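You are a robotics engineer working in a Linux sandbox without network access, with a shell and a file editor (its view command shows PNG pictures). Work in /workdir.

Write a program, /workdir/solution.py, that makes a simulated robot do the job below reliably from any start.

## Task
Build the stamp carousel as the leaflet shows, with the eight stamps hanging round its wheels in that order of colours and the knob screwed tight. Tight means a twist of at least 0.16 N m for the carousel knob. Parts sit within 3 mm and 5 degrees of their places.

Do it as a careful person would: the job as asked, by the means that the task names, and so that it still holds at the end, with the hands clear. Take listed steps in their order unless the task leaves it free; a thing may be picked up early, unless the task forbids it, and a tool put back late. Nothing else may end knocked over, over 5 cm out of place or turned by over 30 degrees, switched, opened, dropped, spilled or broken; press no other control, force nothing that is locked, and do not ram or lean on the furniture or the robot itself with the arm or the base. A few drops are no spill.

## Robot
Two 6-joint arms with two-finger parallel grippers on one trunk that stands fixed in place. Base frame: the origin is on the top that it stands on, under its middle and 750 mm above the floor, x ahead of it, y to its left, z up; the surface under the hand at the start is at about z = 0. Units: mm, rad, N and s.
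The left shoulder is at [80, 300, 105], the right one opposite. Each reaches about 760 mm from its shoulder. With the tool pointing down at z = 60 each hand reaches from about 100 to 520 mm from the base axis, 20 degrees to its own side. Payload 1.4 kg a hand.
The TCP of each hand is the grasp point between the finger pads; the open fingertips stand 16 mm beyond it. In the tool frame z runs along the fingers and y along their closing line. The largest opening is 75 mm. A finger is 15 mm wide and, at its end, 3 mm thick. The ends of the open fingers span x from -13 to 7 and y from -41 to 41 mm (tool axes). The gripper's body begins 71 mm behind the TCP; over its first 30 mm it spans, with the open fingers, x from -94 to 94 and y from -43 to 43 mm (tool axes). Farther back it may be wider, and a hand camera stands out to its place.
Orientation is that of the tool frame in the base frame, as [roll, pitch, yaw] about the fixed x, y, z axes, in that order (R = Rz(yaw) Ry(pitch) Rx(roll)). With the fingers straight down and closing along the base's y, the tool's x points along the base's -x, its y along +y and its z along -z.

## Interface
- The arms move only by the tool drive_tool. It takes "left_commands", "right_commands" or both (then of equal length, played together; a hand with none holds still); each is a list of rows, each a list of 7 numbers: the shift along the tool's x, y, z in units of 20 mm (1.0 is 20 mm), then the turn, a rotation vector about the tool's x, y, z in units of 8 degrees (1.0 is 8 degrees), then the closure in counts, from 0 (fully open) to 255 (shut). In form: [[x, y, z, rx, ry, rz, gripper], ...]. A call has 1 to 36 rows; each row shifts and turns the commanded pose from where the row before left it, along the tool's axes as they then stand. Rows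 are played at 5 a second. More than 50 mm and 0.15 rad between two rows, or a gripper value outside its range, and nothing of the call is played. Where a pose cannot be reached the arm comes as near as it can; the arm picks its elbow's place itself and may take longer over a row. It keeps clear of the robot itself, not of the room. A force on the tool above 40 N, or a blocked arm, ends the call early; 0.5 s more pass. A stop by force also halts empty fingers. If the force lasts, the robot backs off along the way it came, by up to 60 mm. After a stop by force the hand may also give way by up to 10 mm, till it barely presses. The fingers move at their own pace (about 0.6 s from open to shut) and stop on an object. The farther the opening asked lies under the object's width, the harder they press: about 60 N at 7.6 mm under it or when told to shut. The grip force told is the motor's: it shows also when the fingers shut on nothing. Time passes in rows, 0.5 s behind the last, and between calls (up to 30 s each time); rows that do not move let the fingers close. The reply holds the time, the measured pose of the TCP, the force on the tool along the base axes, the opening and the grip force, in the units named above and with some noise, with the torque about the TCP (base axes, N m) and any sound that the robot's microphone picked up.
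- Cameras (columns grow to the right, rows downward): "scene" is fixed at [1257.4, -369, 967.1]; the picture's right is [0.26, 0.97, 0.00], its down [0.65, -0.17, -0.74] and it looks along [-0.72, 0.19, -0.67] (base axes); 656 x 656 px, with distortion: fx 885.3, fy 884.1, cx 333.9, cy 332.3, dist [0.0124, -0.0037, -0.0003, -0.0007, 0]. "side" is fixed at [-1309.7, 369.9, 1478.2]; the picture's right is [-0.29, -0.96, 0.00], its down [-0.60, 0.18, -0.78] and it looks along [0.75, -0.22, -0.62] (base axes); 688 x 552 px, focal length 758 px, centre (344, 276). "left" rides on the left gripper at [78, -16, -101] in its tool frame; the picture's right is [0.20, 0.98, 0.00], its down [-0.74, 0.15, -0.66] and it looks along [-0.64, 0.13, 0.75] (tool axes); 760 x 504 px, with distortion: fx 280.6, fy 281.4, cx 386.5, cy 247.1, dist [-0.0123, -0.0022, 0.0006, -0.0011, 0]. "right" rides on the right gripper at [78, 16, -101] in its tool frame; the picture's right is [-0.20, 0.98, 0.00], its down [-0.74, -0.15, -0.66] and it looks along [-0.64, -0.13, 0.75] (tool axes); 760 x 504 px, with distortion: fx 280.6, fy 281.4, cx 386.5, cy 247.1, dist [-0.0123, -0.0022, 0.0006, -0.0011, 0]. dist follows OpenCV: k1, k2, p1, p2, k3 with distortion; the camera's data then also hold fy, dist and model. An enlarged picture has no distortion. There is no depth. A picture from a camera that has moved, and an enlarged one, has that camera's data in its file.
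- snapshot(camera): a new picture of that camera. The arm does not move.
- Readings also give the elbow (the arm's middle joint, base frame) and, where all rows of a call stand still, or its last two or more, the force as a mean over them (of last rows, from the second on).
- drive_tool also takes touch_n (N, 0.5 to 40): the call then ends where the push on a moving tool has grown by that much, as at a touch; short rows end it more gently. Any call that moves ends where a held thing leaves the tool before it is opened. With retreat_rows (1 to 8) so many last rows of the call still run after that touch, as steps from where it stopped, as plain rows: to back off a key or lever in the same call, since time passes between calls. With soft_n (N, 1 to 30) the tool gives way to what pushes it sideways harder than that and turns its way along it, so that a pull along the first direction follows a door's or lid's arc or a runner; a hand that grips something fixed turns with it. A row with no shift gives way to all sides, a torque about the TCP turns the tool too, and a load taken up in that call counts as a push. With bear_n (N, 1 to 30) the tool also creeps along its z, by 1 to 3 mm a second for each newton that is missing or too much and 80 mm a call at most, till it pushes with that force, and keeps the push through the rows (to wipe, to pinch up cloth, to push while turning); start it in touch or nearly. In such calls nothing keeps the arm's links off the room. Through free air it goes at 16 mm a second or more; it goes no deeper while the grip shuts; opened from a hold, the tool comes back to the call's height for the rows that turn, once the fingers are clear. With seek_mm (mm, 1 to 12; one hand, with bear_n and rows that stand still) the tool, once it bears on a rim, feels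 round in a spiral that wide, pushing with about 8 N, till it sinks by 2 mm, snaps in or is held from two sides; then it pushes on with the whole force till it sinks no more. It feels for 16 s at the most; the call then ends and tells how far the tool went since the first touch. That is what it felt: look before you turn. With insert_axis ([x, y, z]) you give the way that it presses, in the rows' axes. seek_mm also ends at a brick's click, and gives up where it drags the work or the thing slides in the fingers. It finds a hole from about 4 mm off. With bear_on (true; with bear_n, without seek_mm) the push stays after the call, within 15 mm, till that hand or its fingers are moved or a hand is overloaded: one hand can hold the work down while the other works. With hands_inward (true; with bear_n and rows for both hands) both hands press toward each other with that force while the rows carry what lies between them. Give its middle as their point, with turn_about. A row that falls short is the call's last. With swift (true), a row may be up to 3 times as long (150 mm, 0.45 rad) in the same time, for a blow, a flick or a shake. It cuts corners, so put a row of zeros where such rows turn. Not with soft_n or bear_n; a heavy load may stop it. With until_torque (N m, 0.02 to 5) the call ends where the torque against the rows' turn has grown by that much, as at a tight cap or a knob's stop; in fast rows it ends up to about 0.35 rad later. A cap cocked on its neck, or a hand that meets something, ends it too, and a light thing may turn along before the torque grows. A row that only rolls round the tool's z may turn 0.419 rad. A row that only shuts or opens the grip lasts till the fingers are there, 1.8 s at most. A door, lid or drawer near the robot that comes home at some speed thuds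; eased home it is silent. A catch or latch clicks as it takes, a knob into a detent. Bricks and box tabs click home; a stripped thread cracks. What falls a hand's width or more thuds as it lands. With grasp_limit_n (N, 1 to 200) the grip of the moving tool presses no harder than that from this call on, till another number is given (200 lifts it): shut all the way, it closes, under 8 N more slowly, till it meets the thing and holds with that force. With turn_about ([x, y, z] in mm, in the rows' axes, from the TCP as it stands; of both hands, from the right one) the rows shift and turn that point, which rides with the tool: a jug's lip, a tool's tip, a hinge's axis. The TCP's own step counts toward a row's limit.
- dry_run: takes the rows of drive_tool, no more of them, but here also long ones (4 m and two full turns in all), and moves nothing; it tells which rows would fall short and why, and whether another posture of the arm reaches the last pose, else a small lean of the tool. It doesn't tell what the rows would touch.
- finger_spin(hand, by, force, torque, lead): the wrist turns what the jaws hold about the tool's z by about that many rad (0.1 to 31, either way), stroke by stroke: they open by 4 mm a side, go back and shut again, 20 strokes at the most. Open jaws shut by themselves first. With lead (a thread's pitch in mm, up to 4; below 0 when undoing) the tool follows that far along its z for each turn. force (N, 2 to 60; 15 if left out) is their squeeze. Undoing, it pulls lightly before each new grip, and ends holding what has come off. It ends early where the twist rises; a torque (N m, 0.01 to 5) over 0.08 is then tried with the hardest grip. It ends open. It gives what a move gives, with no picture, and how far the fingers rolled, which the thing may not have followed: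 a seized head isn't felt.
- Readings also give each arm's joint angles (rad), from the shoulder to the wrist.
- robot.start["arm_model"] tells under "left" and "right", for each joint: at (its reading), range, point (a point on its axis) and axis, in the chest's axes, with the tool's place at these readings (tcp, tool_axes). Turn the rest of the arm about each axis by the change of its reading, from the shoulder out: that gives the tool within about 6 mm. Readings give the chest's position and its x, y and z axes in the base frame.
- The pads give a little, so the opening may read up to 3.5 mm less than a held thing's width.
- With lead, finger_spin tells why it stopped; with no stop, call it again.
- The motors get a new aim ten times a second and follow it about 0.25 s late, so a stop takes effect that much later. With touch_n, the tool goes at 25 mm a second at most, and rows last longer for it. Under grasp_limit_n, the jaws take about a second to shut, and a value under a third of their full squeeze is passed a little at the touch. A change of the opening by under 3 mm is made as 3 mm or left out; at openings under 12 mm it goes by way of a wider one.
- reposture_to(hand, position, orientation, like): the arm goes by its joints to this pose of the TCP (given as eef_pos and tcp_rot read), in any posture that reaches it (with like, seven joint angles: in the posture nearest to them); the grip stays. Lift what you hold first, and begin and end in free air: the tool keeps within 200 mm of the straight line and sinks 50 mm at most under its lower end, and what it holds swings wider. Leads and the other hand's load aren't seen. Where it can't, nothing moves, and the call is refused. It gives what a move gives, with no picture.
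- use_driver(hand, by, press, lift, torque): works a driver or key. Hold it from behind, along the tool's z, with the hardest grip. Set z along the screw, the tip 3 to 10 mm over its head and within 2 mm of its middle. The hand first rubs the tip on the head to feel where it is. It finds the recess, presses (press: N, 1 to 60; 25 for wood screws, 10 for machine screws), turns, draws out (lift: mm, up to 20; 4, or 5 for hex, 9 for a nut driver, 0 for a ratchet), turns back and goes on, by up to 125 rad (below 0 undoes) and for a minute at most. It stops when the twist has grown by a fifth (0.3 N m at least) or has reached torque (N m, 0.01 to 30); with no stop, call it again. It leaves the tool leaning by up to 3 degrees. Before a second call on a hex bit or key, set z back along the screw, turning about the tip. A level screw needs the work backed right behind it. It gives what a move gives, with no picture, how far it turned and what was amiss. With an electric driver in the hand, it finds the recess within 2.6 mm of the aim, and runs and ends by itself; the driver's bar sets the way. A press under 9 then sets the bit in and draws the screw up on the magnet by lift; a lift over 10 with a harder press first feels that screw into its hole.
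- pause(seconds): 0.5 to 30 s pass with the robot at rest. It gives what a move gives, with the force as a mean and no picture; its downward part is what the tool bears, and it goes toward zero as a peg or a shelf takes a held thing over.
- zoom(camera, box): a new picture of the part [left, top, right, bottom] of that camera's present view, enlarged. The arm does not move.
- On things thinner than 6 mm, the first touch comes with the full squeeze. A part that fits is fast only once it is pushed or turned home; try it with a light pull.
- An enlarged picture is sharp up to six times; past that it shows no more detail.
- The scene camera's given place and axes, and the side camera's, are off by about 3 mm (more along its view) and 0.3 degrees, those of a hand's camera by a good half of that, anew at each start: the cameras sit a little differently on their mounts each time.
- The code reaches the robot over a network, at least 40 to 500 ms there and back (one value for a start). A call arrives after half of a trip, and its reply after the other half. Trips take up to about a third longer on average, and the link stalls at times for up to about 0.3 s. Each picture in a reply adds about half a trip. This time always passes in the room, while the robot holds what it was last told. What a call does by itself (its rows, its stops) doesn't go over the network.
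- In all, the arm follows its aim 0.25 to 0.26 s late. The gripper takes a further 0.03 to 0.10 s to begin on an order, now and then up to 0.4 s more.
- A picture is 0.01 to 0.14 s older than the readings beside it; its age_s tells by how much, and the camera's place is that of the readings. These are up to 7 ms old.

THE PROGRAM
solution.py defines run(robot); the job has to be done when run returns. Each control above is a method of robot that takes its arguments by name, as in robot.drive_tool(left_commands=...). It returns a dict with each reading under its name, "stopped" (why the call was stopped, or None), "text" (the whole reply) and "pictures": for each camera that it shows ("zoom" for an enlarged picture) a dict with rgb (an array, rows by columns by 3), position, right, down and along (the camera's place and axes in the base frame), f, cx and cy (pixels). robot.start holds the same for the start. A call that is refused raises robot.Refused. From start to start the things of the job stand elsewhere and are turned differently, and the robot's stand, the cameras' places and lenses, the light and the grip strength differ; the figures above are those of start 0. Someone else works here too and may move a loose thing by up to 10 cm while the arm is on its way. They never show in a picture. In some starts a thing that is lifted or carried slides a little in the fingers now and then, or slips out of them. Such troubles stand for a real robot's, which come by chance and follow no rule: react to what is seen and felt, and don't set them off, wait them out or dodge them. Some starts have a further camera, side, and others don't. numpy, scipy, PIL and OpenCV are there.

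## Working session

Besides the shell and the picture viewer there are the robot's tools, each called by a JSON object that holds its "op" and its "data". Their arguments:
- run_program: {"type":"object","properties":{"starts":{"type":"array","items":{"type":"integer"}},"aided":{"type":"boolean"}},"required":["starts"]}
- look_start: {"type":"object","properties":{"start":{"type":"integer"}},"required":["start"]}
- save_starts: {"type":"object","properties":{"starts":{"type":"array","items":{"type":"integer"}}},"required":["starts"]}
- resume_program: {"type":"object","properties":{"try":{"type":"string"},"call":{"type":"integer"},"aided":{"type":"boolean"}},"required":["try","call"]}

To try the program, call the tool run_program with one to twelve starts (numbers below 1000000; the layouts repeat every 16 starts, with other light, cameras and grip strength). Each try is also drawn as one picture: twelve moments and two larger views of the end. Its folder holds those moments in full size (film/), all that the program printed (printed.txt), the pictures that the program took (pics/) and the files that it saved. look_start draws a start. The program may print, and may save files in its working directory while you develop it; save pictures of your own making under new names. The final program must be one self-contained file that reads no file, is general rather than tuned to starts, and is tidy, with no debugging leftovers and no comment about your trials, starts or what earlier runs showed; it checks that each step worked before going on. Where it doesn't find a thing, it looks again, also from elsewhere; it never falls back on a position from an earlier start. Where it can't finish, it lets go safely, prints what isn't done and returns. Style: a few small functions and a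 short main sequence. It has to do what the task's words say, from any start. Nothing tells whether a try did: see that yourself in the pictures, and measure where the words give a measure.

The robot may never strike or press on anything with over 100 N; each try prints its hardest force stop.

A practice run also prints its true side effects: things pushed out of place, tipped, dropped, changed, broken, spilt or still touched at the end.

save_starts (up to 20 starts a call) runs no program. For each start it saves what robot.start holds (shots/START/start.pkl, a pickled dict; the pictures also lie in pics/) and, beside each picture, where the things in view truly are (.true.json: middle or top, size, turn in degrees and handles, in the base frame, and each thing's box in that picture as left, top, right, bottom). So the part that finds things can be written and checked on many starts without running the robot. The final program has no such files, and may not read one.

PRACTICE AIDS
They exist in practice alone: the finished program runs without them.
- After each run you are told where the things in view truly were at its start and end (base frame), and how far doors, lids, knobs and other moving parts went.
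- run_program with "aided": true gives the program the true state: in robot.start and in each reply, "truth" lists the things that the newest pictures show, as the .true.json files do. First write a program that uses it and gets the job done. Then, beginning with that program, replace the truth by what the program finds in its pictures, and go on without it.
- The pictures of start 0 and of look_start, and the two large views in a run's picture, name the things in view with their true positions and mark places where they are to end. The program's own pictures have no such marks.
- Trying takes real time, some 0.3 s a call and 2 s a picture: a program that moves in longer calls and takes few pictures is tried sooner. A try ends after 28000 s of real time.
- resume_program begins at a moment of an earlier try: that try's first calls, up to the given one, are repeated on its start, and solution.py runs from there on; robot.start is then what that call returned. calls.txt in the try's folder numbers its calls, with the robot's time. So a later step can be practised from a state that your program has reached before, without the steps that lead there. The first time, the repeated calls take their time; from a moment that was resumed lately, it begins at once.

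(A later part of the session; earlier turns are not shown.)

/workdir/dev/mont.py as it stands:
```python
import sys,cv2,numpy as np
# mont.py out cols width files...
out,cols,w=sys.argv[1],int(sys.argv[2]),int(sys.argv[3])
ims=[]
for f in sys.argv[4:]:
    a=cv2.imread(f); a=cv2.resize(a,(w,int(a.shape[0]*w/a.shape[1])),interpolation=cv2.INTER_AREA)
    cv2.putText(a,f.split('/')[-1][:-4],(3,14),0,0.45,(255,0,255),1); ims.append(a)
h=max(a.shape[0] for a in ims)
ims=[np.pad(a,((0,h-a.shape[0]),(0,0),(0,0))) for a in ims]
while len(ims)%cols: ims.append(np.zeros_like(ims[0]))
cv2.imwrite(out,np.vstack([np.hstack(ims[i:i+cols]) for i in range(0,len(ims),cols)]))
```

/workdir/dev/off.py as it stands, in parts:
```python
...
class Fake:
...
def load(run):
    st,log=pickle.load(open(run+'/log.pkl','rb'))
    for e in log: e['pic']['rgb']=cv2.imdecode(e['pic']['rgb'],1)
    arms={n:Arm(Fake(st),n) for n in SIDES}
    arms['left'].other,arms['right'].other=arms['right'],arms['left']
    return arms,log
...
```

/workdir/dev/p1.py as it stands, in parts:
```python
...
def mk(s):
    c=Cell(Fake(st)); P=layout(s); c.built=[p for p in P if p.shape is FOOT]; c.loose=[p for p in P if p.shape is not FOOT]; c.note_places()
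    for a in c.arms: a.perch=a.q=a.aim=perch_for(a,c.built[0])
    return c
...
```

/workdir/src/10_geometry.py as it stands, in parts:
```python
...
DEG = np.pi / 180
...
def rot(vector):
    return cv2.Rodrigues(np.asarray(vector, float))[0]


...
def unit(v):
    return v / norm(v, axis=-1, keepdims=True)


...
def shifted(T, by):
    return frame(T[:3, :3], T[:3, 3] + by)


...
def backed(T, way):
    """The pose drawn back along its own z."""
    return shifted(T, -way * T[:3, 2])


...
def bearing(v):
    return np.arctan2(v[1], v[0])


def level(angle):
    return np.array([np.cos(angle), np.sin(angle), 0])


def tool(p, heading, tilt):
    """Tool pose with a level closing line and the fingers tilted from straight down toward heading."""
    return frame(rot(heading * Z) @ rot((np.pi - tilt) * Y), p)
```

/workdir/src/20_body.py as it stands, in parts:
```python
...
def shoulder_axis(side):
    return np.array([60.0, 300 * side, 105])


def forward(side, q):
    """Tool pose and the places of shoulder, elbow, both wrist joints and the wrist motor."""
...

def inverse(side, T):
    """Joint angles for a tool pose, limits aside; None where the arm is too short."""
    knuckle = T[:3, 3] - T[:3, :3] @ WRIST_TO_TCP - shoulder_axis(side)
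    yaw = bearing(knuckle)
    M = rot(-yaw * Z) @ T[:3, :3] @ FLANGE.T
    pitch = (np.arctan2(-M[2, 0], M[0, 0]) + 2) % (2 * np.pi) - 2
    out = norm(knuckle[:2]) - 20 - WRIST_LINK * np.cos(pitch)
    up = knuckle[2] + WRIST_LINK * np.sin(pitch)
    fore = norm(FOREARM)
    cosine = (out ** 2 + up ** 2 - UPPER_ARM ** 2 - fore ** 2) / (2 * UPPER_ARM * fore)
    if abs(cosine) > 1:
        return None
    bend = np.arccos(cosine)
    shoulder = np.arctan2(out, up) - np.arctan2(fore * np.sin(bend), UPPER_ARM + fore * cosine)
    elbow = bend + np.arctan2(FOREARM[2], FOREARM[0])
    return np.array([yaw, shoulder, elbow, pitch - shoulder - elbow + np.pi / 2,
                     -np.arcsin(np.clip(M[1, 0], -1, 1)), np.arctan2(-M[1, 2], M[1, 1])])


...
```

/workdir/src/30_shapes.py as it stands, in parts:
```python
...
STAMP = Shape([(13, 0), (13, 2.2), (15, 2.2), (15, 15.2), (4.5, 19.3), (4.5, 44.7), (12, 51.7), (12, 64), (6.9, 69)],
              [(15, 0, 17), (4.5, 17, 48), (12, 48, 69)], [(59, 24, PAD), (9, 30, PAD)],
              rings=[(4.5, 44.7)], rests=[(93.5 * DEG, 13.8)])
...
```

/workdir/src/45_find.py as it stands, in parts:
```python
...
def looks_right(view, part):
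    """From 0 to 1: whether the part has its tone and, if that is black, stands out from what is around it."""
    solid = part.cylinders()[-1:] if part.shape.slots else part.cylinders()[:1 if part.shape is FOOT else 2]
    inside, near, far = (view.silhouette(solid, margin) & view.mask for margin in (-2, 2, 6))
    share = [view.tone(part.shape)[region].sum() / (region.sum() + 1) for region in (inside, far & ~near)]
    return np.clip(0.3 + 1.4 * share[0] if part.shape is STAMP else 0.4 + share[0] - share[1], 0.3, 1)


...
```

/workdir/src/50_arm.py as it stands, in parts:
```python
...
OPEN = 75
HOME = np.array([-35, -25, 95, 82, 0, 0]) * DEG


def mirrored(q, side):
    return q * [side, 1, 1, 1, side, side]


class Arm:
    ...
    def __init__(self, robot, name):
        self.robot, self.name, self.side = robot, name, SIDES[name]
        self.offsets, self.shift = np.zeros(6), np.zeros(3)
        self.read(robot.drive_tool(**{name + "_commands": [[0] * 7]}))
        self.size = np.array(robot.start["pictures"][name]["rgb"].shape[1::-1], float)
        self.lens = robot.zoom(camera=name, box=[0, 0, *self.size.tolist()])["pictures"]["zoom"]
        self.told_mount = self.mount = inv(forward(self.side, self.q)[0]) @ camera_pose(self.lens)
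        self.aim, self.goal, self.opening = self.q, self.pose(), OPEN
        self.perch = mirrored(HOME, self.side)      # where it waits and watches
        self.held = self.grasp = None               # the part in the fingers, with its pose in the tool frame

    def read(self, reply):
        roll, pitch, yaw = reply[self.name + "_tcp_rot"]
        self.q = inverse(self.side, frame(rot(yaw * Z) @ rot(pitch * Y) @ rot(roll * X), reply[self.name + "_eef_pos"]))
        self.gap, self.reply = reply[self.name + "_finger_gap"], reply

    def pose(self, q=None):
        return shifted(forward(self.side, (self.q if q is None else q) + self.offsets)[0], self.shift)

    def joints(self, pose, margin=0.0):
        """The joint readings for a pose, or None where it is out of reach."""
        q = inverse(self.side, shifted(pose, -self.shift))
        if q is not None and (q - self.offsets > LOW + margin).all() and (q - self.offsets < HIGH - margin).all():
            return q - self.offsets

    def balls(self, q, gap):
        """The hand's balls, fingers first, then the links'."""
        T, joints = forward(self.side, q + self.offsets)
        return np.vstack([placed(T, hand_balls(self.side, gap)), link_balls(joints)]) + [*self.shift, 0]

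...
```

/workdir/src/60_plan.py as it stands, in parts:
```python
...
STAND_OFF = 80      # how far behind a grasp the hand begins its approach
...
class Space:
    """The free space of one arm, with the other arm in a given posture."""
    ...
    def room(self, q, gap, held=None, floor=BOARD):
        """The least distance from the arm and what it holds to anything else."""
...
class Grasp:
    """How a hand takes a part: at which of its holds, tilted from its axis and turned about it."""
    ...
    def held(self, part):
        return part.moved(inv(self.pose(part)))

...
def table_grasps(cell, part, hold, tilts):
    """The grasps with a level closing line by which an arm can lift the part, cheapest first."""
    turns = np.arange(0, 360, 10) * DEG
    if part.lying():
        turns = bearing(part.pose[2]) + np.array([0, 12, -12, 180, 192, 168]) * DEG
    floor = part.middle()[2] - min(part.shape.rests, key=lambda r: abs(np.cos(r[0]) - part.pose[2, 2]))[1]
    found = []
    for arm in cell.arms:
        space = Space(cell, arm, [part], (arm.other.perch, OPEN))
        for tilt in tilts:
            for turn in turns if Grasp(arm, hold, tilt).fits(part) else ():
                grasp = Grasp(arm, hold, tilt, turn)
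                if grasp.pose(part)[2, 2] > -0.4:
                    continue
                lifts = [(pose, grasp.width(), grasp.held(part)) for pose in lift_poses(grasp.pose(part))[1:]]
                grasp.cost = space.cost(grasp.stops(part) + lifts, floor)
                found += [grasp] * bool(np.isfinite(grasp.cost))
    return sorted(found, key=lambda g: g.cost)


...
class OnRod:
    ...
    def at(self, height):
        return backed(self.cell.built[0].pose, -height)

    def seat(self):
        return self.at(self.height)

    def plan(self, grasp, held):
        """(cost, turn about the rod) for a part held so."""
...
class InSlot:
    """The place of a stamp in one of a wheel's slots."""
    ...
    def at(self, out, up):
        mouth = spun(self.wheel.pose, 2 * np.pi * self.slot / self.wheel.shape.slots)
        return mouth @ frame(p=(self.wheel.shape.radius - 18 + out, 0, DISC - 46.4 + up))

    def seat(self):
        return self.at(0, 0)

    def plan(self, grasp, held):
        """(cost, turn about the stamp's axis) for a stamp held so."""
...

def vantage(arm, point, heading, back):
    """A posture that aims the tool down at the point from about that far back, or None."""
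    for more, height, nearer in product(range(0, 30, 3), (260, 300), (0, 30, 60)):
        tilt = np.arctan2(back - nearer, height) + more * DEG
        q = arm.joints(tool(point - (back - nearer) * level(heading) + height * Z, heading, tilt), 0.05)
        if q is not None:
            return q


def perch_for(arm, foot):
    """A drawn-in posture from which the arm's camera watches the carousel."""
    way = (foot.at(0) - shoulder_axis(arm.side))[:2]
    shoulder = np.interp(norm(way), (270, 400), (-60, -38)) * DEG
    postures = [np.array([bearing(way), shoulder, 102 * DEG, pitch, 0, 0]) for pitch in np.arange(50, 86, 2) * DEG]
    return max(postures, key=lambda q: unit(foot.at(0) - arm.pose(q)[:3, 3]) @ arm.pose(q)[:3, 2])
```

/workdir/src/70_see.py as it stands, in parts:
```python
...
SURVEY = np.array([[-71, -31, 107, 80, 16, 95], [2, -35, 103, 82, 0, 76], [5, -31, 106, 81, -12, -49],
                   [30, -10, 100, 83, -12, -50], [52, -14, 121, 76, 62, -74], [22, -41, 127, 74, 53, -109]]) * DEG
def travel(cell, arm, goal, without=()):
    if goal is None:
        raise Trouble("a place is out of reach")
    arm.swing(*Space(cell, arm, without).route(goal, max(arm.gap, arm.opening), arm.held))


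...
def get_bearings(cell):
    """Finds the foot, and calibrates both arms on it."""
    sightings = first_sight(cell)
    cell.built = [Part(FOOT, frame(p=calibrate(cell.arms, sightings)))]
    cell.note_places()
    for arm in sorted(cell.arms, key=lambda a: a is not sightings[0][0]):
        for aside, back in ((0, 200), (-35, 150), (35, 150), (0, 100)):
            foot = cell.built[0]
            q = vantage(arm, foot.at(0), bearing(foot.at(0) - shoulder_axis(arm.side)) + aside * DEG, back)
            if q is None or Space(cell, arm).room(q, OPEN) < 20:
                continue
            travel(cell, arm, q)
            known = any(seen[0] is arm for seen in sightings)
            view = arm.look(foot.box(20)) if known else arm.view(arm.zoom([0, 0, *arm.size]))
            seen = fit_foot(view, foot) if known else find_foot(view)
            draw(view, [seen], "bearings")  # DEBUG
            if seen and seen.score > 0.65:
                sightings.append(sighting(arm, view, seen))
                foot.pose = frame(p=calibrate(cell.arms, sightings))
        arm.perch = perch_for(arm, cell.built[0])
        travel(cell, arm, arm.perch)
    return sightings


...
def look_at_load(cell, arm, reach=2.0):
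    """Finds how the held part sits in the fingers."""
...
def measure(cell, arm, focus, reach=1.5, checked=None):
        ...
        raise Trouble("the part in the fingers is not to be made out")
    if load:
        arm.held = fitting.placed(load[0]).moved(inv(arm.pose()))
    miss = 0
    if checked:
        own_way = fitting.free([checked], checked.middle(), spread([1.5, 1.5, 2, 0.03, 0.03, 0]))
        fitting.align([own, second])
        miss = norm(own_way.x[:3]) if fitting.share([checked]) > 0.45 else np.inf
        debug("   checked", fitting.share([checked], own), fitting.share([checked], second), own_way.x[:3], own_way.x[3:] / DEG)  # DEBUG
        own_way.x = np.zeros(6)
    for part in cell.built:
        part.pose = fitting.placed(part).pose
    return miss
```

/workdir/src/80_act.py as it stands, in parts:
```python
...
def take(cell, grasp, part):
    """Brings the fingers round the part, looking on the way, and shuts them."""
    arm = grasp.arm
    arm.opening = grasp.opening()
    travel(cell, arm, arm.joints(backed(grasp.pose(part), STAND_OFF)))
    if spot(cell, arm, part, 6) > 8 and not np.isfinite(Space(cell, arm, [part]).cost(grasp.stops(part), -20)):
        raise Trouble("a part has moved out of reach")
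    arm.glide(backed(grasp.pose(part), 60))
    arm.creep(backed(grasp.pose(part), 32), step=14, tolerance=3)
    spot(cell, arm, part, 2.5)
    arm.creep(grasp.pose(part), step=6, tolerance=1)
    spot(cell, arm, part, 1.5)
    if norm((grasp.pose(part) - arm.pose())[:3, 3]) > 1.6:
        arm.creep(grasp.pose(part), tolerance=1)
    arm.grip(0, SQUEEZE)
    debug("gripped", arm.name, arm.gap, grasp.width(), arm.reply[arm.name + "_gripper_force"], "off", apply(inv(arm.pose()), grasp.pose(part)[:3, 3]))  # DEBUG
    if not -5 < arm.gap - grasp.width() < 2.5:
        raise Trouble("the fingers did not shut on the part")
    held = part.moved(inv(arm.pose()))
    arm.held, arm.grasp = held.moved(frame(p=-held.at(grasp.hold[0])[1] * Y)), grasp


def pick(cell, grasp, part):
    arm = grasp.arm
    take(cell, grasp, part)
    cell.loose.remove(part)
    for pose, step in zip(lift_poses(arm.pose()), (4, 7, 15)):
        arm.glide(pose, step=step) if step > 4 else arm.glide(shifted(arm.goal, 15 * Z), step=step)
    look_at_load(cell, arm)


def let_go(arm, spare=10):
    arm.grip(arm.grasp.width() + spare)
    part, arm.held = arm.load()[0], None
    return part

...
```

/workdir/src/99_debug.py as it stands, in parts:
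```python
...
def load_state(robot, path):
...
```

```bash
cd /workdir; for r in runs/019_*; do echo $r; grep "state\|plan\|checked\|stopped\|SOUND" $r/debug.txt | cut -c1-150; done
```

```text
runs/019_start3
=== state survey call 104 time 203.3 226.4 real 251
plan  14.16 right 35.0
   checked 0.83 0.96 [-0.48  0.79 -0.61] [ 0.8   0.86 -0.  ]
=== state rod18 call 161 time 203.3 306.5 real 326
plan  14.36 left 35.0
   checked 0.94 0.92 [0.12 0.31 0.23] [-0.04 -0.02  0.  ]
=== state rod73 call 212 time 353.2 306.5 real 392
plan red 20.11 right 50.0
   checked 0.82 1.0 [0.51 0.41 0.09] [-0.09  0.79  0.  ]
=== state red call 274 time 353.2 428.8 real 490
plan blue 17.35 left 50.0
   checked 0.77 0.88 [ 0.07 -0.09  0.24] [0.59 0.05 0.  ]
=== state blue call 341 time 487.1 428.8 real 570
plan green 19.11 right 50.0
   truth carousel[339, -49, 91]t0y-143 large[340, -49, 84]t0y-73 urgent[388, -66, 65]t1y13 shipped[370, -7, 65]t1y-26 checked[282, 35, 80]t3y-9 spacer
   truth carousel[339, -49, 91]t0y-143 large[340, -49, 84]t0y-73 urgent[388, -66, 65]t1y13 shipped[370, -7, 65]t1y-26 checked[293, 16, 74]t1y-10 space
   truth carousel[339, -49, 91]t0y-143 large[340, -49, 84]t0y-73 urgent[388, -66, 65]t1y13 shipped[370, -7, 65]t1y-26 checked[310, -7, 73]t1y-10 space
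   truth carousel[339, -49, 91]t0y-143 large[339, -49, 84]t0y-73 urgent[388, -66, 65]t1y13 shipped[370, -7, 65]t0y-26 checked[309, -7, 65]t2y-10 space
   checked 0.81 0.89 [ 0.52 -0.09  0.43] [-1.99 -0.24  0.  ]
=== state green call 389 time 487.1 533.5 real 623
plan yellow 21.33 right 50.0
   truth carousel[339, -49, 91]t0y-143 large[339, -49, 84]t0y-73 urgent[388, -66, 65]t1y13 shipped[370, -7, 65]t0y-26 checked[309, -7, 65]t2y-10 draft
   truth carousel[339, -49, 91]t0y-143 large[339, -49, 84]t0y-73 urgent[388, -66, 65]t1y13 shipped[370, -7, 65]t0y-26 checked[309, -7, 65]t2y-10 draft
   truth carousel[339, -49, 91]t0y-143 large[339, -49, 84]t0y-73 urgent[388, -66, 65]t1y13 shipped[370, -7, 65]t1y-26 checked[309, -7, 65]t2y-10 draft
   truth carousel[339, -49, 91]t0y-143 large[339, -49, 84]t0y-75 urgent[387, -68, 65]t1y11 shipped[372, -8, 65]t0y-28 checked[311, -6, 65]t2y-13 draft
   checked 0.89 0.77 [-0.39 -0.36  0.22] [ 0.57 -0.08  0.  ]
=== state yellow call 440 time 487.1 582.2 real 681
plan black 16.72 right 50.0
   truth carousel[339, -49, 91]t0y-143 large[339, -49, 84]t0y-75 urgent[387, -68, 65]t1y11 shipped[372, -8, 65]t0y-28 checked[311, -6, 65]t2y-13 draft
   truth carousel[339, -49, 91]t0y-143 large[339, -49, 84]t0y-75 urgent[387, -68, 65]t1y11 shipped[372, -8, 65]t0y-28 checked[311, -6, 65]t2y-13 draft
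   truth carousel[339, -49, 91]t0y-143 large[339, -49, 84]t0y-76 urgent[387, -68, 65]t1y11 shipped[372, -9, 65]t0y-28 checked[311, -6, 65]t2y-13 draft
   truth carousel[339, -49, 91]t0y-143 large[339, -49, 84]t0y-73 urgent[388, -66, 65]t1y13 shipped[370, -7, 65]t0y-26 checked[310, -7, 65]t2y-11 draft
   checked 0.81 1.0 [ 0.15 -0.24  0.26] [-0.28  0.07  0.  ]
=== state black call 502 time 487.1 638.1 real 750
plan  12.9 right 35.0
   truth carousel[339, -49, 91]t0y-143 spacer[334, -47, 230]t0y83 large[339, -49, 84]t0y-73 urgent[388, -66, 65]t1y13 shipped[370, -7, 65]t0y-26 check
   truth carousel[339, -49, 91]t0y-143 spacer[339, -49, 213]t0y83 large[339, -49, 84]t0y-73 urgent[388, -66, 65]t1y13 shipped[370, -7, 65]t0y-26 check
   truth carousel[339, -49, 91]t0y-143 spacer[341, -48, 210]t2y83 large[339, -49, 84]t0y-73 urgent[388, -66, 65]t1y13 shipped[370, -7, 65]t0y-26 check
   truth carousel[339, -49, 91]t0y-143 spacer[339, -50, 214]t1y83 large[339, -49, 84]t0y-73 urgent[388, -66, 65]t1y13 shipped[370, -7, 65]t0y-26 check
   truth carousel[339, -49, 91]t0y-143 spacer[340, -49, 200]t1y83 large[339, -49, 84]t0y-73 urgent[388, -66, 65]t1y13 shipped[370, -7, 65]t0y-26 check
   truth carousel[339, -49, 91]t0y-143 spacer[339, -49, 123]t0y53 large[339, -49, 84]t0y-73 urgent[388, -66, 65]t1y13 shipped[370, -7, 65]t0y-26 check
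   checked 0.9 0.87 [-0.11 -0.44  0.19] [-0.09  0.14 -0.  ]
=== state rod95 call 566 time 487.1 692.7 real 819
runs/019_start4
stopped left None [-8.78 -0.43  0.58  0.01 -5.81 -5.59] time: 18.4
runs/019_start9
=== state survey call 50 time 69.8 97.8 real 93
plan  14.72 left 35.0
   checked 0.92 0.97 [ 0.17 -0.07 -0.85] [-0.54  0.4   0.  ]
=== state rod18 call 117 time 189.9 97.8 real 180
plan  14.44 left 25.0
SOUND 155 heard: thud
   checked 0.98 0.96 [-0.31  0.24 -0.86] [ 0.   -0.04 -0.  ]
=== state rod73 call 160 time 245.0 97.8 real 239
plan red 18.01 left 50.0
   checked 0.89 0.89 [-0.69  0.81  0.45] [-0.95 -0.74  0.  ]
=== state red call 230 time 344.5 97.8 real 354
```

```bash
cd /workdir && sed -i 's/debug("   checked"/debug("   CHECK"/' src/70_see.py; grep "candidates\|found" runs/019_start3/debug.txt | cut -c1-150; echo; cut -c1-200 runs/019_start4/debug.txt; echo; grep "candidates\|found" runs/019_start9/debug.txt | cut -c1-150; sed -n '/rod18/,/rod73/p' runs/019_start9/debug.txt | grep -v "crept\|route\|measure" | cut -c1-200
```

```text
candidates 22.0 (0, np.float64(11.0)) [0.88 0.21 0.26 0.27 0.16 0.09]
candidates 22.0 (0, np.float64(11.0)) [0.58 0.19 0.11 0.1  0.1  0.28]
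candidates 69.0 (0, np.float64(34.5)) [0.94 0.85 0.78 0.82 0.94 0.85 0.89 0.82 0.33 0.45 0.41 0.34 0.26]
candidates 69.0 (1.631882850614698, 13.8) [0.44 0.22 0.44 0.35 0.36 0.3  0.36 0.56 0.33 0.28 0.3  0.32]
candidates 55.0 (0, np.float64(27.5)) [0.99 0.99 0.38 0.15 0.18 0.16 0.26]
candidates 24.0 (0, np.float64(12.0)) [0.94 0.26 0.4  0.32 0.32 0.22]
candidates 22.0 (0, np.float64(11.0)) [0.92 0.21 0.28 0.18 0.15 0.15]
candidates 22.0 (0, np.float64(11.0)) [0.58 0.15 0.21 0.15 0.16 0.17]
candidates 69.0 (0, np.float64(34.5)) [0.94 0.84 0.88 0.83 0.9  0.83 0.78 0.82 0.46 0.29 0.41 0.34 0.34]
candidates 69.0 (1.631882850614698, 13.8) [0.25 0.61 0.26 0.27 0.33 0.41 0.44 0.23 0.3  0.67 0.65 0.52]
candidates 55.0 (0, np.float64(27.5)) [0.99 1.   0.18 0.42 0.16 0.41 0.18]
candidates 24.0 (0, np.float64(12.0)) [0.96 0.13 0.4  0.45 0.31 0.09]
candidates 22.0 (0, np.float64(11.0)) [0.87 0.24 0.29 0.18 0.11 0.15]
candidates 22.0 (0, np.float64(11.0)) [0.43 0.13 0.1  0.22 0.16 0.17]
candidates 69.0 (0, np.float64(34.5)) [0.96 0.84 0.88 0.81 0.83 0.9  0.84 0.89 0.21 0.04 0.3  0.35 0.33]
candidates 55.0 (0, np.float64(27.5)) [0.99 0.99 0.15 0.42 0.2  0.17 0.2 ]
candidates 24.0 (0, np.float64(12.0)) [0.96 0.63 0.12 0.15 0.27 0.36]
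found 22.0 [251.93 151.21  16.99] [ 0.   -0.01  1.  ] 0.87
found yellow [ 60.98 144.26  39.11] [ 0. -0.  1.] 0.96
found red [ 457.59 -230.86   38.64] [ 0. -0.  1.] 0.9
found green [ 459.41 -324.37   38.6 ] [0. 0. 1.] 0.89
found black [161.31  87.45  43.47] [ 0. -0.  1.] 0.88
found blue [171.33 -27.77  44.17] [ 0. -0.  1.] 0.84
found white [ 410.94 -278.82   38.71] [-0.  0.  1.] 0.84
found orange [218.83  18.99  42.19] [ 0. -0.  1.] 0.83
found purple [ 658.62 -236.42   38.48] [ 0. -0.  1.] 0.81
found 55.0 [139.24   6.15  36.76] [-0.  0.  1.] 0.99
found 55.0 [ 531.58 -344.04   31.59] [0. 0. 1.] 0.99
found 24.0 [ 597.24 -283.59   15.65] [-0. -0.  1.] 0.96

first sight [np.float64(0.8548387096774194), np.float64(0.8558558558558559)]
calibrated [266.47 139.  ] [0.18] [-0.    0.3  -0.2   0.06  0.   -0.  ] [-0.    0.25 -0.22 -1.5  -0.44  0.39]
route right 1 50.68
calibrated [264.54 138.18] [0.55 0.7 ] [ 0.    0.3  -0.2   0.06  0.    0.  ] [-0.    0.12 -0.23 -1.   -0.69  0.58]
route right 1 88.22
route left 1 56.29
stopped left None [-8.78 -0.43  0.58  0.01 -5.81 -5.59] time: 18.4
left_eef_pos: [134.8, 243.7, 262.6]
left_tcp_rot: [-3.142, 0.806, 2.485]
left_ft_force: [0.8, 0.6, 0.2]
left_ft_torque: [-0.01, 0.0, 0.02]
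left_finger_gap: 75.0
left_gripper_force: 0.1
left_joint angles: [0.435, -0.96, 0.0, 1.824, 1.484, 1.412, -0.155]
left_elbow: [-117.7, 382.1, 257.0]
right_eef_pos: [142.0, -122.0, 280.4]
right_tcp_rot: [3.138, 0.812, -2.004]
right_ft_force: [0.4, 0.2, 1.2]
right_ft_torque: [0.01, -0.03, 0.02]
right_finger_gap: 75.0
right_gripper_force: 0.1
right_joint angles: [1.133, -0.653, 0.0, 1.761, 1.222, 1.562, -0.003]
right_elbow: [-0.0, -427.0, 315.0]
left joints allow a turn about the tool's z of: [0.0, 0.0]
chest position: [-0.0, 0.1, 105.1]
chest axes: [[1.0, 0.0, 0.0], [0.0, 1.0, 0.0], [0.0, 0.0, 1.0]]

candidates 22.0 (0, np.float64(11.0)) [0.97 0.19 0.12 0.16 0.06 0.12]
candidates 22.0 (0, np.float64(11.0)) [0.91 0.26 0.1  0.2  0.12 0.08]
candidates 69.0 (0, np.float64(34.5)) [0.89 0.91 0.88 0.88 0.88 0.93 0.88 0.88 0.3  0.21 0.38 0.25 0.31]
candidates 55.0 (0, np.float64(27.5)) [1.   0.74 0.33 0.22 0.26 0.27 0.25]
candidates 55.0 (1.5707963267948966, 9) [0.41 0.36 0.24 0.29 0.4  0.29]
candidates 24.0 (0, np.float64(12.0)) [1.   0.48 0.33 0.31 0.24 0.23]
found 22.0 [393.9  313.73  15.82] [ 0.01 -0.01  1.  ] 0.97
found 22.0 [ 443.7  -207.28   14.49] [0.   0.01 1.  ] 0.91
found black [202.18 345.03  41.7 ] [ 0.01 -0.    1.  ] 0.93
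found blue [149.17 263.25  36.52] [ 0. -0.  1.] 0.91
found yellow [278.93 320.81  41.58] [-0. -0.  1.] 0.89
found orange [234.84 255.02  41.35] [ 0. -0.  1.] 0.88
found red [ 274.65 -106.77   39.12] [-0. -0.  1.] 0.88
found white [465.35 -93.1   39.48] [ 0. -0.  1.] 0.88
found green [ 211.35 -181.69   41.1 ] [-0. -0.  1.] 0.88
found purple [ 368.95 -116.86   38.3 ] [ 0. -0.  1.] 0.88
found 55.0 [ 250.53 -245.17   34.41] [0. 0. 1.] 1.0
found 55.0 [201.3  439.68  31.45] [ 0. -0.  1.] 0.74
found 24.0 [ 344.73 -243.09   15.04] [0. 0. 1.] 1.0
=== state rod18 call 117 time 189.9 97.8 real 180
plan  14.44 left 25.0
spot left 0.97 [-0.33  0.1   3.79] in hand [ 0.53  5.15 94.32]
spot left 0.96 [ 0.27 -0.56 -0.69] in hand [ 4.11 -2.28 46.05]
spot left 0.74 [ 0.37 -0.48 -0.25] in hand [ 1.64  0.54 13.28]
gripped left 22.8 24 22.4 off [-0.45  1.15 -0.32]
load left 0.91 [ 0.45  0.79 -0.53] [ 2.54 -0.88  5.32]
   truth carousel[324, 116, 91]t0y-80 spacer[325, 116, 46]t0y-6 large[318, 119, 211]t2y-146
over the rod [-6.04  4.35 17.99] [ 0.78 -1.55]
   truth carousel[324, 116, 91]t0y-80 spacer[325, 116, 46]t0y-6 large[325, 116, 195]t2y-145
over the rod [-0.49  0.82  1.84] [ 1.2 -1.5]
   truth carousel[324, 116, 91]t0y-80 spacer[325, 116, 46]t0y-6 large[325, 116, 185]t2y-145
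over the rod [-0.65  0.79 -7.57] [ 1.15 -1.52]
SOUND 155 heard: thud
   truth carousel[324, 116, 91]t0y-80 spacer[325, 116, 46]t0y-7 large[324, 116, 84]t0y-146
   checked 0.98 0.96 [-0.31  0.24 -0.86] [ 0.   -0.04 -0.  ]
=== state rod73 call 160 time 245.0 97.8 real 239
```

```bash
cd /workdir && ls runs/019_start3/dbg | grep survey | tr '\n' ' '; python3 dev/mont.py /tmp/m.jpg 2 960 $(ls runs/019_start3/dbg/*survey*.jpg | sed -n '1,8p'); cat dev/p1.py
```

```text
011_survey.jpg 012_survey.jpg 013_survey.jpg 014_survey.jpg 015_survey.jpg 016_survey.jpg 017_survey.jpg 018_survey.jpg 019_survey.jpg 020_survey.jpg 021_survey.jpg 022_survey.jpg 023_survey.jpg 024_survey.jpg 025_survey.jpg 026_survey.jpg 027_survey.jpg 028_survey.jpg 029_survey.jpg 030_survey.jpg 031_survey.jpg 032_survey.jpg 033_survey.jpg 034_survey.jpg from off import *
import off
st=pickle.load(open('../shots/0/start.pkl','rb'))
def mk(s):
    c=Cell(Fake(st)); P=layout(s); c.built=[p for p in P if p.shape is FOOT]; c.loose=[p for p in P if p.shape is not FOOT]; c.note_places()
    for a in c.arms: a.perch=a.q=a.aim=perch_for(a,c.built[0])
    return c
def show(p): return 'NONE' if p is None else f"{p[1].arm.name[0]}{p[1].tilt/DEG:.0f}:{p[1].cost:.0f}+{p[0]-p[1].cost:.0f}"
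if __name__=='__main__':
  for s in range(int(sys.argv[1]),16,2):
    c=mk(s); t=time.time(); out=f"{s} "+str([(a.perch/DEG).round().astype(int).tolist()[:4] for a in c.arms])
    for sh,h in ((TUBE,16),(LARGE_WHEEL,71),(TUBE,93),(SMALL_WHEEL,148),(KNOB,178)):
        pl=OnRod(c,h); opts=[(direct_plan(c,p,pl),p) for p in c.loose if p.shape is sh]
        out+=' | '+' '.join(show(o) for o,p in opts)
        p=min(opts,key=lambda o:o[0][0] if o[0] else 1e9)[1]; c.loose.remove(p); p.pose=pl.seat(); c.built.append(p)
        if sh is SMALL_WHEEL: c.loose=[p for p in c.loose if p.shape is not STAMP]
    print(out,round(time.time()-t),flush=True)
```

View /tmp/m.jpg

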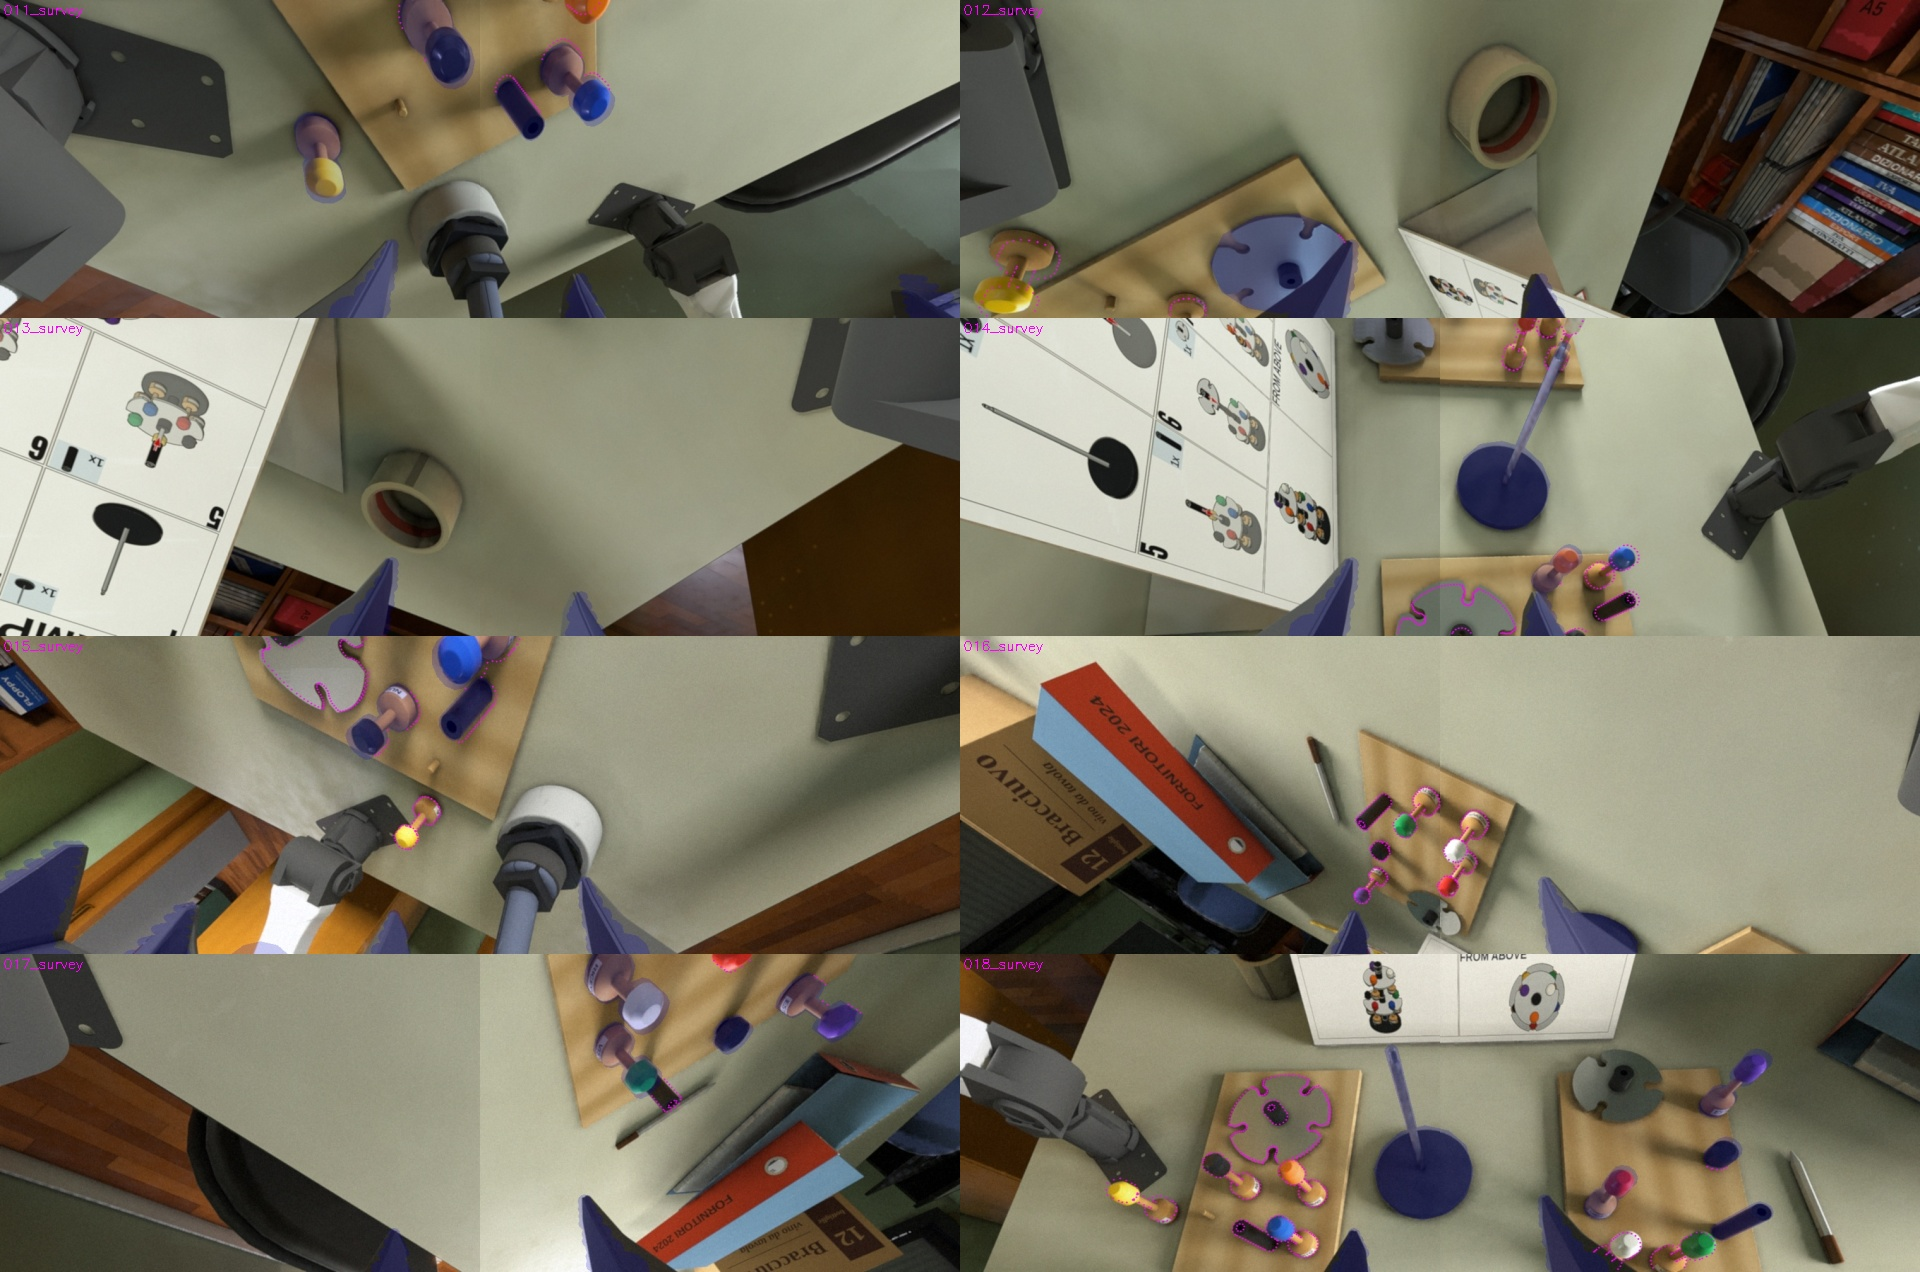

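```bash
cd /workdir && cat > dev/p5.py <<'EOF'
from off import *
import off
st=pickle.load(open('../shots/0/start.pkl','rb'))
c=load_state(Fake(st),sys.argv[1])
for a in c.arms: print(a.name, (a.perch/DEG).round(), a.pose(a.perch)[:3,3], [round(Space(c,a).room(mirrored(q,a.side),OPEN)) for q in SURVEY])
p=[p for p in c.loose if p.name==sys.argv[2]][0]
t=time.time()
G=table_grasps(c,p,p.shape.holds[0],InSlot.tilts); print(time.time()-t)
print([(g.arm.name[0],round(g.tilt/DEG),round(g.turn/DEG),round(g.cost)) for g in G][:20])
w=[w for w in c.built if w.shape.slots][-1]
for s in range(w.shape.slots):
    pl=InSlot(c,w,s); out=[]
    for a in c.arms:
        for tl in InSlot.tilts:
            g=Grasp(a,p.shape.holds[0],tl); r=pl.plan(g,g.held(p)); out.append(f"{a.name[0]}{tl/DEG:.0f}:{r[0]:.0f}" if r else '-')
    print(s,pl.seat()[:2,3],' '.join(out))
EOF
cd dev && timeout 300 python3 p5.py ../runs/019_start9/state_red.pkl blue
```

```text
left [-35. -50. 102.  84.   0.   0.] [149.87 241.37 272.27] [56, 76, 80, 49, 10, 70]
right [ 57. -38. 102.  66.   0.   0.] [ 181.68 -133.33  280.26] [67, 72, 68, 4, 7, 65]
0.19737720489501953
[]
0 [376.97  97.37] - l10:11 l20:12 l30:18 l40:17 l50:18 - - - r30:14 r40:14 r50:11
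1 [360.15 156.14] l0:18 l10:11 l20:14 l30:13 l40:14 l50:11 - - - - - -
2 [299.06 158.3 ] - - - - - - - - - - - -
3 [278.13 100.87] l0:15 l10:15 l20:14 l30:12 l40:12 l50:10 - - r20:14 r30:12 r40:11 r50:10
4 [326.28  63.21] l0:22 l10:10 l20:12 l30:14 l40:14 l50:13 - - r20:13 r30:11 r40:11 r50:10
```

```bash
cd /workdir && python3 - <<'EOF'
s=open('src/20_body.py').read()
s=s.replace('''    """Joint angles for a tool pose, limits aside; None where the arm is too short."""''','''    """Joint angles for a tool pose, limits aside; None where the arm is too short or its wrist is over its base."""''')
s=s.replace('''def inverse(side, T):''','''def inverse(side, T, least_out=0):''')
s=s.replace('''    if abs(cosine) > 1:
        return None''','''    if abs(cosine) > 1 or norm(knuckle[:2]) < least_out:
        return None''')
open('src/20_body.py','w').write(s)
s=open('src/50_arm.py').read()
s=s.replace('''        q = inverse(self.side, shifted(pose, -self.shift))
''','''        q = inverse(self.side, shifted(pose, -self.shift), 50 + 300 * margin)
''')
s=s.replace('''HOME = np.array([-35, -25, 95, 82, 0, 0]) * DEG
''','''HOME = np.array([-35, -25, 95, 82, 0, 0]) * DEG
AWAY = np.array([45, -38, 102, 82, 0, 0]) * DEG
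''')
s=s.replace('''        self.perch = mirrored(HOME, self.side)      # where it waits and watches
''','''        self.perch = mirrored(HOME, self.side)      # where it waits and watches
        self.away = mirrored(AWAY, self.side)       # where it is least in the other arm's way
''')
open('src/50_arm.py','w').write(s)
s=open('src/45_find.py').read()
s=s.replace('''    """From 0 to 1: whether the part has its tone and, if that is black, stands out from what is around it."""''','''    """From 0 to 1: whether the part has its tone and, if it is all black, stands out from what is around it."""''')
s=s.replace('''if part.shape is STAMP else 0.4''','''if part.shape is STAMP or part.shape.slots else 0.4''')
open('src/45_find.py','w').write(s)
s=open('src/60_plan.py').read()
a=s.index('def vantage(')
s=s[:a]+'''def vantage(arm, point, aside, backs):
    """A posture that aims the tool down at the point from one of these distances, or None.

    Aside turns the line of sight from that of the shoulder, so that the hand stands farther out.
    """
    heading = bearing(point - shoulder_axis(arm.side)) - arm.side * aside
    for more, height, back in product(np.arange(0, 30, 3) * DEG, (260, 300, 230), backs):
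        q = arm.joints(tool(point - back * level(heading) + height * Z, heading, np.arctan2(back, height) + more), 0.05)
        if q is not None:
            return q


def perch_for(arm, foot):
    """A posture from which the arm's camera watches the carousel."""
    back = np.clip(norm((foot.at(0) - shoulder_axis(arm.side))[:2]) - 170, 230, 300)
    postures = (vantage(arm, foot.at(0), aside, [back]) for aside in np.arange(0, 61, 5) * DEG)
    return next((q for q in postures if q is not None), arm.away)
'''
s=s.replace('''        space = Space(cell, arm, [part], (arm.other.perch, OPEN))
        for tilt in tilts''','''        space = Space(cell, arm, [part], (arm.other.away, OPEN))
        for tilt in tilts''')
open('src/60_plan.py','w').write(s)
s=open('src/70_see.py').read()
s=s.replace('''vantage(arm, foot.at(0), bearing(foot.at(0) - shoulder_axis(arm.side)) + aside * DEG, back)''','''vantage(arm, foot.at(0), aside * DEG, (back, back - 30, back - 60))''')
open('src/70_see.py','w').write(s)
s=open('src/80_act.py').read()
s=s.replace('''    arm = grasp.arm
    take(cell, grasp, part)
    cell.loose.remove(part)
''','''    arm = grasp.arm
    crowded = cdist(*(a.balls(q, OPEN)[:, :3] for a, q in ((arm, arm.joints(backed(grasp.pose(part), STAND_OFF))), (arm.other, arm.other.q)))).min() < 170
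    if crowded:
        travel(cell, arm.other, arm.other.away)
    take(cell, grasp, part)
    cell.loose.remove(part)
''').replace('''    look_at_load(cell, arm)


def let_go''','''    look_at_load(cell, arm)
    if crowded:
        travel(cell, arm, arm.perch)
        travel(cell, arm.other, arm.other.perch)


def let_go''')
open('src/80_act.py','w').write(s)
EOF
cat > dev/p6.py <<'EOF'
from p1 import *
for s in range(16):
    c=mk(s); out=f"{s} {c.built[0].at(0)[:2]}"
    for a in c.arms:
        sp=Space(c,a); r=[]
        for q in SURVEY: x=sp.room(mirrored(q,a.side),OPEN); r.append(f"{x:.0f}"+('' if x>15 else f"w{sp.why}"))
        out+=f" {(a.perch/DEG).round().astype(int).tolist()} {a.pose(a.perch)[:3,3].round().astype(int).tolist()} room {sp.room(a.perch,OPEN):.0f}/{sp.room(a.away,OPEN):.0f} {' '.join(r)} |"
    print(out)
print([ (a.pose(mirrored(q,1))[:3,3].round(), forward(1,q)[1][3].round()) for a in c.arms[:1] for q in SURVEY])
EOF
cd dev && timeout 300 python3 p6.py
```

```text
0 [353. -38.] [-49, -45, 108, 70, 0, 0] [171, 172, 260] room 60/70 56 73 59 4w0 7w0 67 | [42, -41, 104, 76, 0, 0] [182, -191, 260] room 67/70 56 73 77 8w0 7w0 67 |
1 [324. -73.] [-55, -46, 109, 69, 0, 0] [158, 161, 260] room 58/70 56 73 59 4w0 7w0 67 | [-45, -38, 102, 82, 0, 0] [166, -406, 251] room 70/70 56 73 77 11w0 7w0 67 |
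2 [371. -48.] [-48, -47, 109, 68, 0, 0] [173, 173, 260] room 56/70 56 73 59 4w0 7w0 67 | [39, -40, 104, 75, 0, 0] [192, -193, 260] room 68/70 56 73 77 8w0 7w0 67 |
3 [339. -49.] [-51, -45, 108, 70, 0, 0] [166, 167, 260] room 60/70 56 73 59 4w0 7w0 67 | [42, -44, 104, 78, 0, 0] [168, -203, 260] room 62/70 56 73 77 8w0 7w0 67 |
4 [271. 133.] [45, -38, 102, 82, 0, 0] [166, 406, 251] room 70/70 56 73 77 83 23 67 | [64, -45, 110, 66, 0, 0] [140, -137, 260] room 59/70 56 73 77 4w0 7w0 67 |
5 [376. -35.] [-47, -46, 109, 69, 0, 0] [177, 176, 260] room 57/70 56 73 59 4w0 7w0 67 | [40, -41, 105, 73, 0, 0] [190, -191, 260] room 67/70 56 73 77 8w0 7w0 67 |
6 [351. -51.] [-50, -46, 109, 69, 0, 0] [169, 169, 260] room 58/70 56 73 59 4w0 7w0 67 | [41, -43, 104, 77, 0, 0] [176, -201, 260] room 64/70 56 73 77 8w0 7w0 67 |
7 [313.  -4.] [-50, -41, 104, 75, 0, 0] [166, 173, 260] room 67/70 56 73 77 6w0 7w0 67 | [49, -42, 104, 76, 0, 0] [164, -179, 260] room 66/70 56 73 77 8w0 7w0 67 |
8 [365. -43.] [-48, -46, 109, 69, 0, 0] [173, 173, 260] room 57/70 56 73 59 4w0 7w0 67 | [40, -40, 104, 75, 0, 0] [189, -191, 260] room 68/70 56 73 77 7w0 7w0 67 |
9 [324. 116.] [45, -38, 102, 82, 0, 0] [166, 406, 251] room 70/70 56 73 77 44 9w0 67 | [58, -43, 110, 65, 0, 0] [163, -137, 260] room 63/70 56 73 69 4w0 7w0 67 |
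10 [378. 160.] [45, -38, 102, 82, 0, 0] [166, 406, 251] room 70/70 56 73 77 84 56 67 | [55, -31, 107, 55, 0, 0] [207, -87, 260] room 77/70 56 73 63 4w0 7w0 67 |
11 [358. 186.] [45, -38, 102, 82, 0, 0] [166, 406, 251] room 70/70 56 73 77 78 18 67 | [58, -29, 106, 54, 0, 0] [201, -70, 260] room 80/70 56 73 77 4w0 7w0 67 |
12 [335.   8.] [-47, -40, 104, 75, 0, 0] [177, 176, 260] room 68/70 56 73 63 4w0 7w0 67 | [48, -41, 105, 73, 0, 0] [173, -173, 260] room 67/70 56 73 77 31 7w0 67 |
13 [307. -75.] [-57, -45, 108, 70, 0, 0] [154, 158, 260] room 59/70 56 73 59 4w0 7w0 67 | [-45, -38, 102, 82, 0, 0] [166, -406, 251] room 70/70 56 73 77 8w0 7w0 67 |
14 [352. -30.] [-48, -44, 107, 71, 0, 0] [173, 173, 260] room 61/70 56 73 59 4w0 7w0 67 | [43, -40, 104, 75, 0, 0] [183, -186, 260] room 68/70 56 73 77 8w0 7w0 67 |
15 [336. -58.] [-52, -45, 108, 70, 0, 0] [164, 165, 260] room 59/70 56 73 59 4w0 7w0 67 | [18, -43, 103, 82, -19, -22] [177, -224, 260] room 63/70 56 73 77 8w0 7w0 67 |
[(array([125., 100., 226.]), array([105., 170., 381.])), (array([243., 349., 255.]), array([170., 304., 405.])), (array([237., 318., 218.]), array([195., 312., 385.])), (array([250., 412., 180.]), array([258., 414., 352.])), (array([308., 347., 233.]), array([186., 461., 273.])), (array([257., 209., 254.]), array([164., 342., 312.]))]
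```

```bash
cd /workdir && python3 - <<'EOF'
s=open('src/60_plan.py').read()
a=s.index('def vantage(')
s=s[:a]+'''def vantage(arm, point, heading, back):
    """A posture that aims the tool down at the point from about that far back, or None."""
    for more, height, nearer in product(range(0, 30, 3), (260, 300), (0, 30, 60)):
        tilt = np.arctan2(back - nearer, height) + more * DEG
        q = arm.joints(tool(point - (back - nearer) * level(heading) + height * Z, heading, tilt), 0.05)
        if q is not None:
            return q


def perch_for(arm, foot):
    """A drawn-in posture from which the arm's camera watches the carousel."""
    way = foot.at(0) - shoulder_axis(arm.side)
    postures = [np.array([bearing(way), -42 * DEG, 102 * DEG, pitch, 0, 0]) for pitch in np.arange(50, 86, 2) * DEG]
    return max(postures, key=lambda q: unit(foot.at(0) - arm.pose(q)[:3, 3]) @ arm.pose(q)[:3, 2])
'''
open('src/60_plan.py','w').write(s)
s=open('src/70_see.py').read()
s=s.replace('''vantage(arm, foot.at(0), aside * DEG, (back, back - 30, back - 60))''','''vantage(arm, foot.at(0), bearing(foot.at(0) - shoulder_axis(arm.side)) + aside * DEG, back)''')
open('src/70_see.py','w').write(s)
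EOF
cat > dev/p7.py <<'EOF'
from p1 import *
for s in range(16):
    th={}
    for f in glob.glob(f'/workdir/shots/{s}/pics/*.true.json'):
        for t in json.load(open(f))['things']: th[t['name']]=t
    out=f"{s}"
    for n,t in th.items():
        if any(k in n for k in ('leaflet','tape','pen')) or not any(k in n for k in ('stamp','carousel','spacer')):
            P=np.array([np.array(t['centre'])+rot(t['yaw']*DEG*Z)@(np.array([u,v,0])*t['size']/2) for u in np.linspace(-1,1,21) for v in np.linspace(-1,1,21)])
            out+=f" | {n.split()[-1]} {np.round(t['centre']).astype(int).tolist()} {np.round(t['size']).astype(int).tolist() if s<1 else ''} {min(norm((P-shoulder_axis(d))[:,:2],axis=1).min() for d in (1,-1)):.0f}"
    c=mk(s)
    print(out, [(a.pose(a.perch)[:3,3].round().astype(int).tolist(), round(norm((forward(a.side,a.perch)[1][3]-shoulder_axis(a.side))[:2]))) for a in c.arms])
EOF
cd dev && timeout 300 python3 p7.py
```

```text
0 | roll [403, 382, 24] [92, 88, 48] 291 [([170, 173, 277], 79), ([175, -198, 268], 75)]
1 | roll [403, 382, 24]  291 [([157, 163, 277], 79), ([165, -210, 259], 71)]
2 | roll [403, 382, 24]  291 [([172, 175, 277], 79), ([179, -203, 268], 75)]
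3 | roll [403, 382, 24]  291 [([165, 169, 277], 79), ([169, -202, 263], 73)]
4 | pen [271, -320, 4]  144 [([163, 219, 255], 69), ([137, -143, 282], 81)]
5 | roll [403, 382, 24]  291 [([175, 178, 277], 79), ([183, -197, 272], 77)]
6 | roll [403, 382, 24]  291 [([167, 171, 277], 79), ([177, -200, 268], 75)]
7 [([158, 182, 268], 75), ([160, -183, 268], 75)]
8 | roll [403, 382, 24]  291 [([172, 175, 277], 79), ([177, -201, 268], 75)]
9 | pen [271, -320, 4]  144 [([168, 225, 255], 69), ([154, -153, 282], 81)]
10 | pen [321, -270, 4]  193 [([187, 244, 259], 71), ([167, -146, 293], 84)]
11 | pen [321, -270, 4]  193 [([183, 253, 255], 69), ([158, -140, 293], 84)]
12 [([165, 188, 268], 75), ([167, -180, 272], 77)]
13 | roll [403, 382, 24]  291 [([152, 160, 277], 79), ([163, -207, 259], 71)]
14 | roll [403, 382, 24]  291 [([171, 174, 277], 79), ([173, -196, 268], 75)]
15 | roll [403, 382, 24]  291 [([162, 167, 277], 79), ([170, -204, 263], 73)]
```

```bash
cd /workdir && grep -h -o "leaflet middle [^;]*" runs/*/printed.txt 2>/dev/null | sort | uniq -c; cat > dev/p8.py <<'EOF'
from p1 import *
c=mk(3); a=c.arms[0]
for q in SURVEY:
    b=a.balls(q,OPEN); d=norm(b[:,:2]-shoulder_axis(1)[:2],axis=1)+b[:,3]; i=d.argmax()
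    print(q/DEG, d[i], b[i], (b[:,2]-b[:,3]).min())
EOF
cd dev && timeout 300 python3 p8.py
```

```text
[-71. -31. 107.  80.  16.  95.] 254.40499736512444 [136.73  59.28 229.     1.75] 193.7233454881244
[  2. -35. 103.  82.   0.  76.] 232.06021496960884 [280.94 365.03 261.52   1.75] 209.17075979486253
[  5. -31. 106.  81. -12. -49.] 251.0764952415959 [295.89 341.88 305.86  11.5 ] 194.833692583314
[ 30. -10. 100.  83. -12. -50.] 343.66835081952127 [316.06 447.83 359.83  48.  ] 161.5596518124581
[ 52. -14. 121.  76.  62. -74.] 320.00353465732877 [227.46 514.34 269.45  48.  ] 164.35091494321554
[  22.  -41.  127.   74.   53. -109.] 253.06879034552733 [297.86 218.87 253.22   1.75] 197.82888611920785
```

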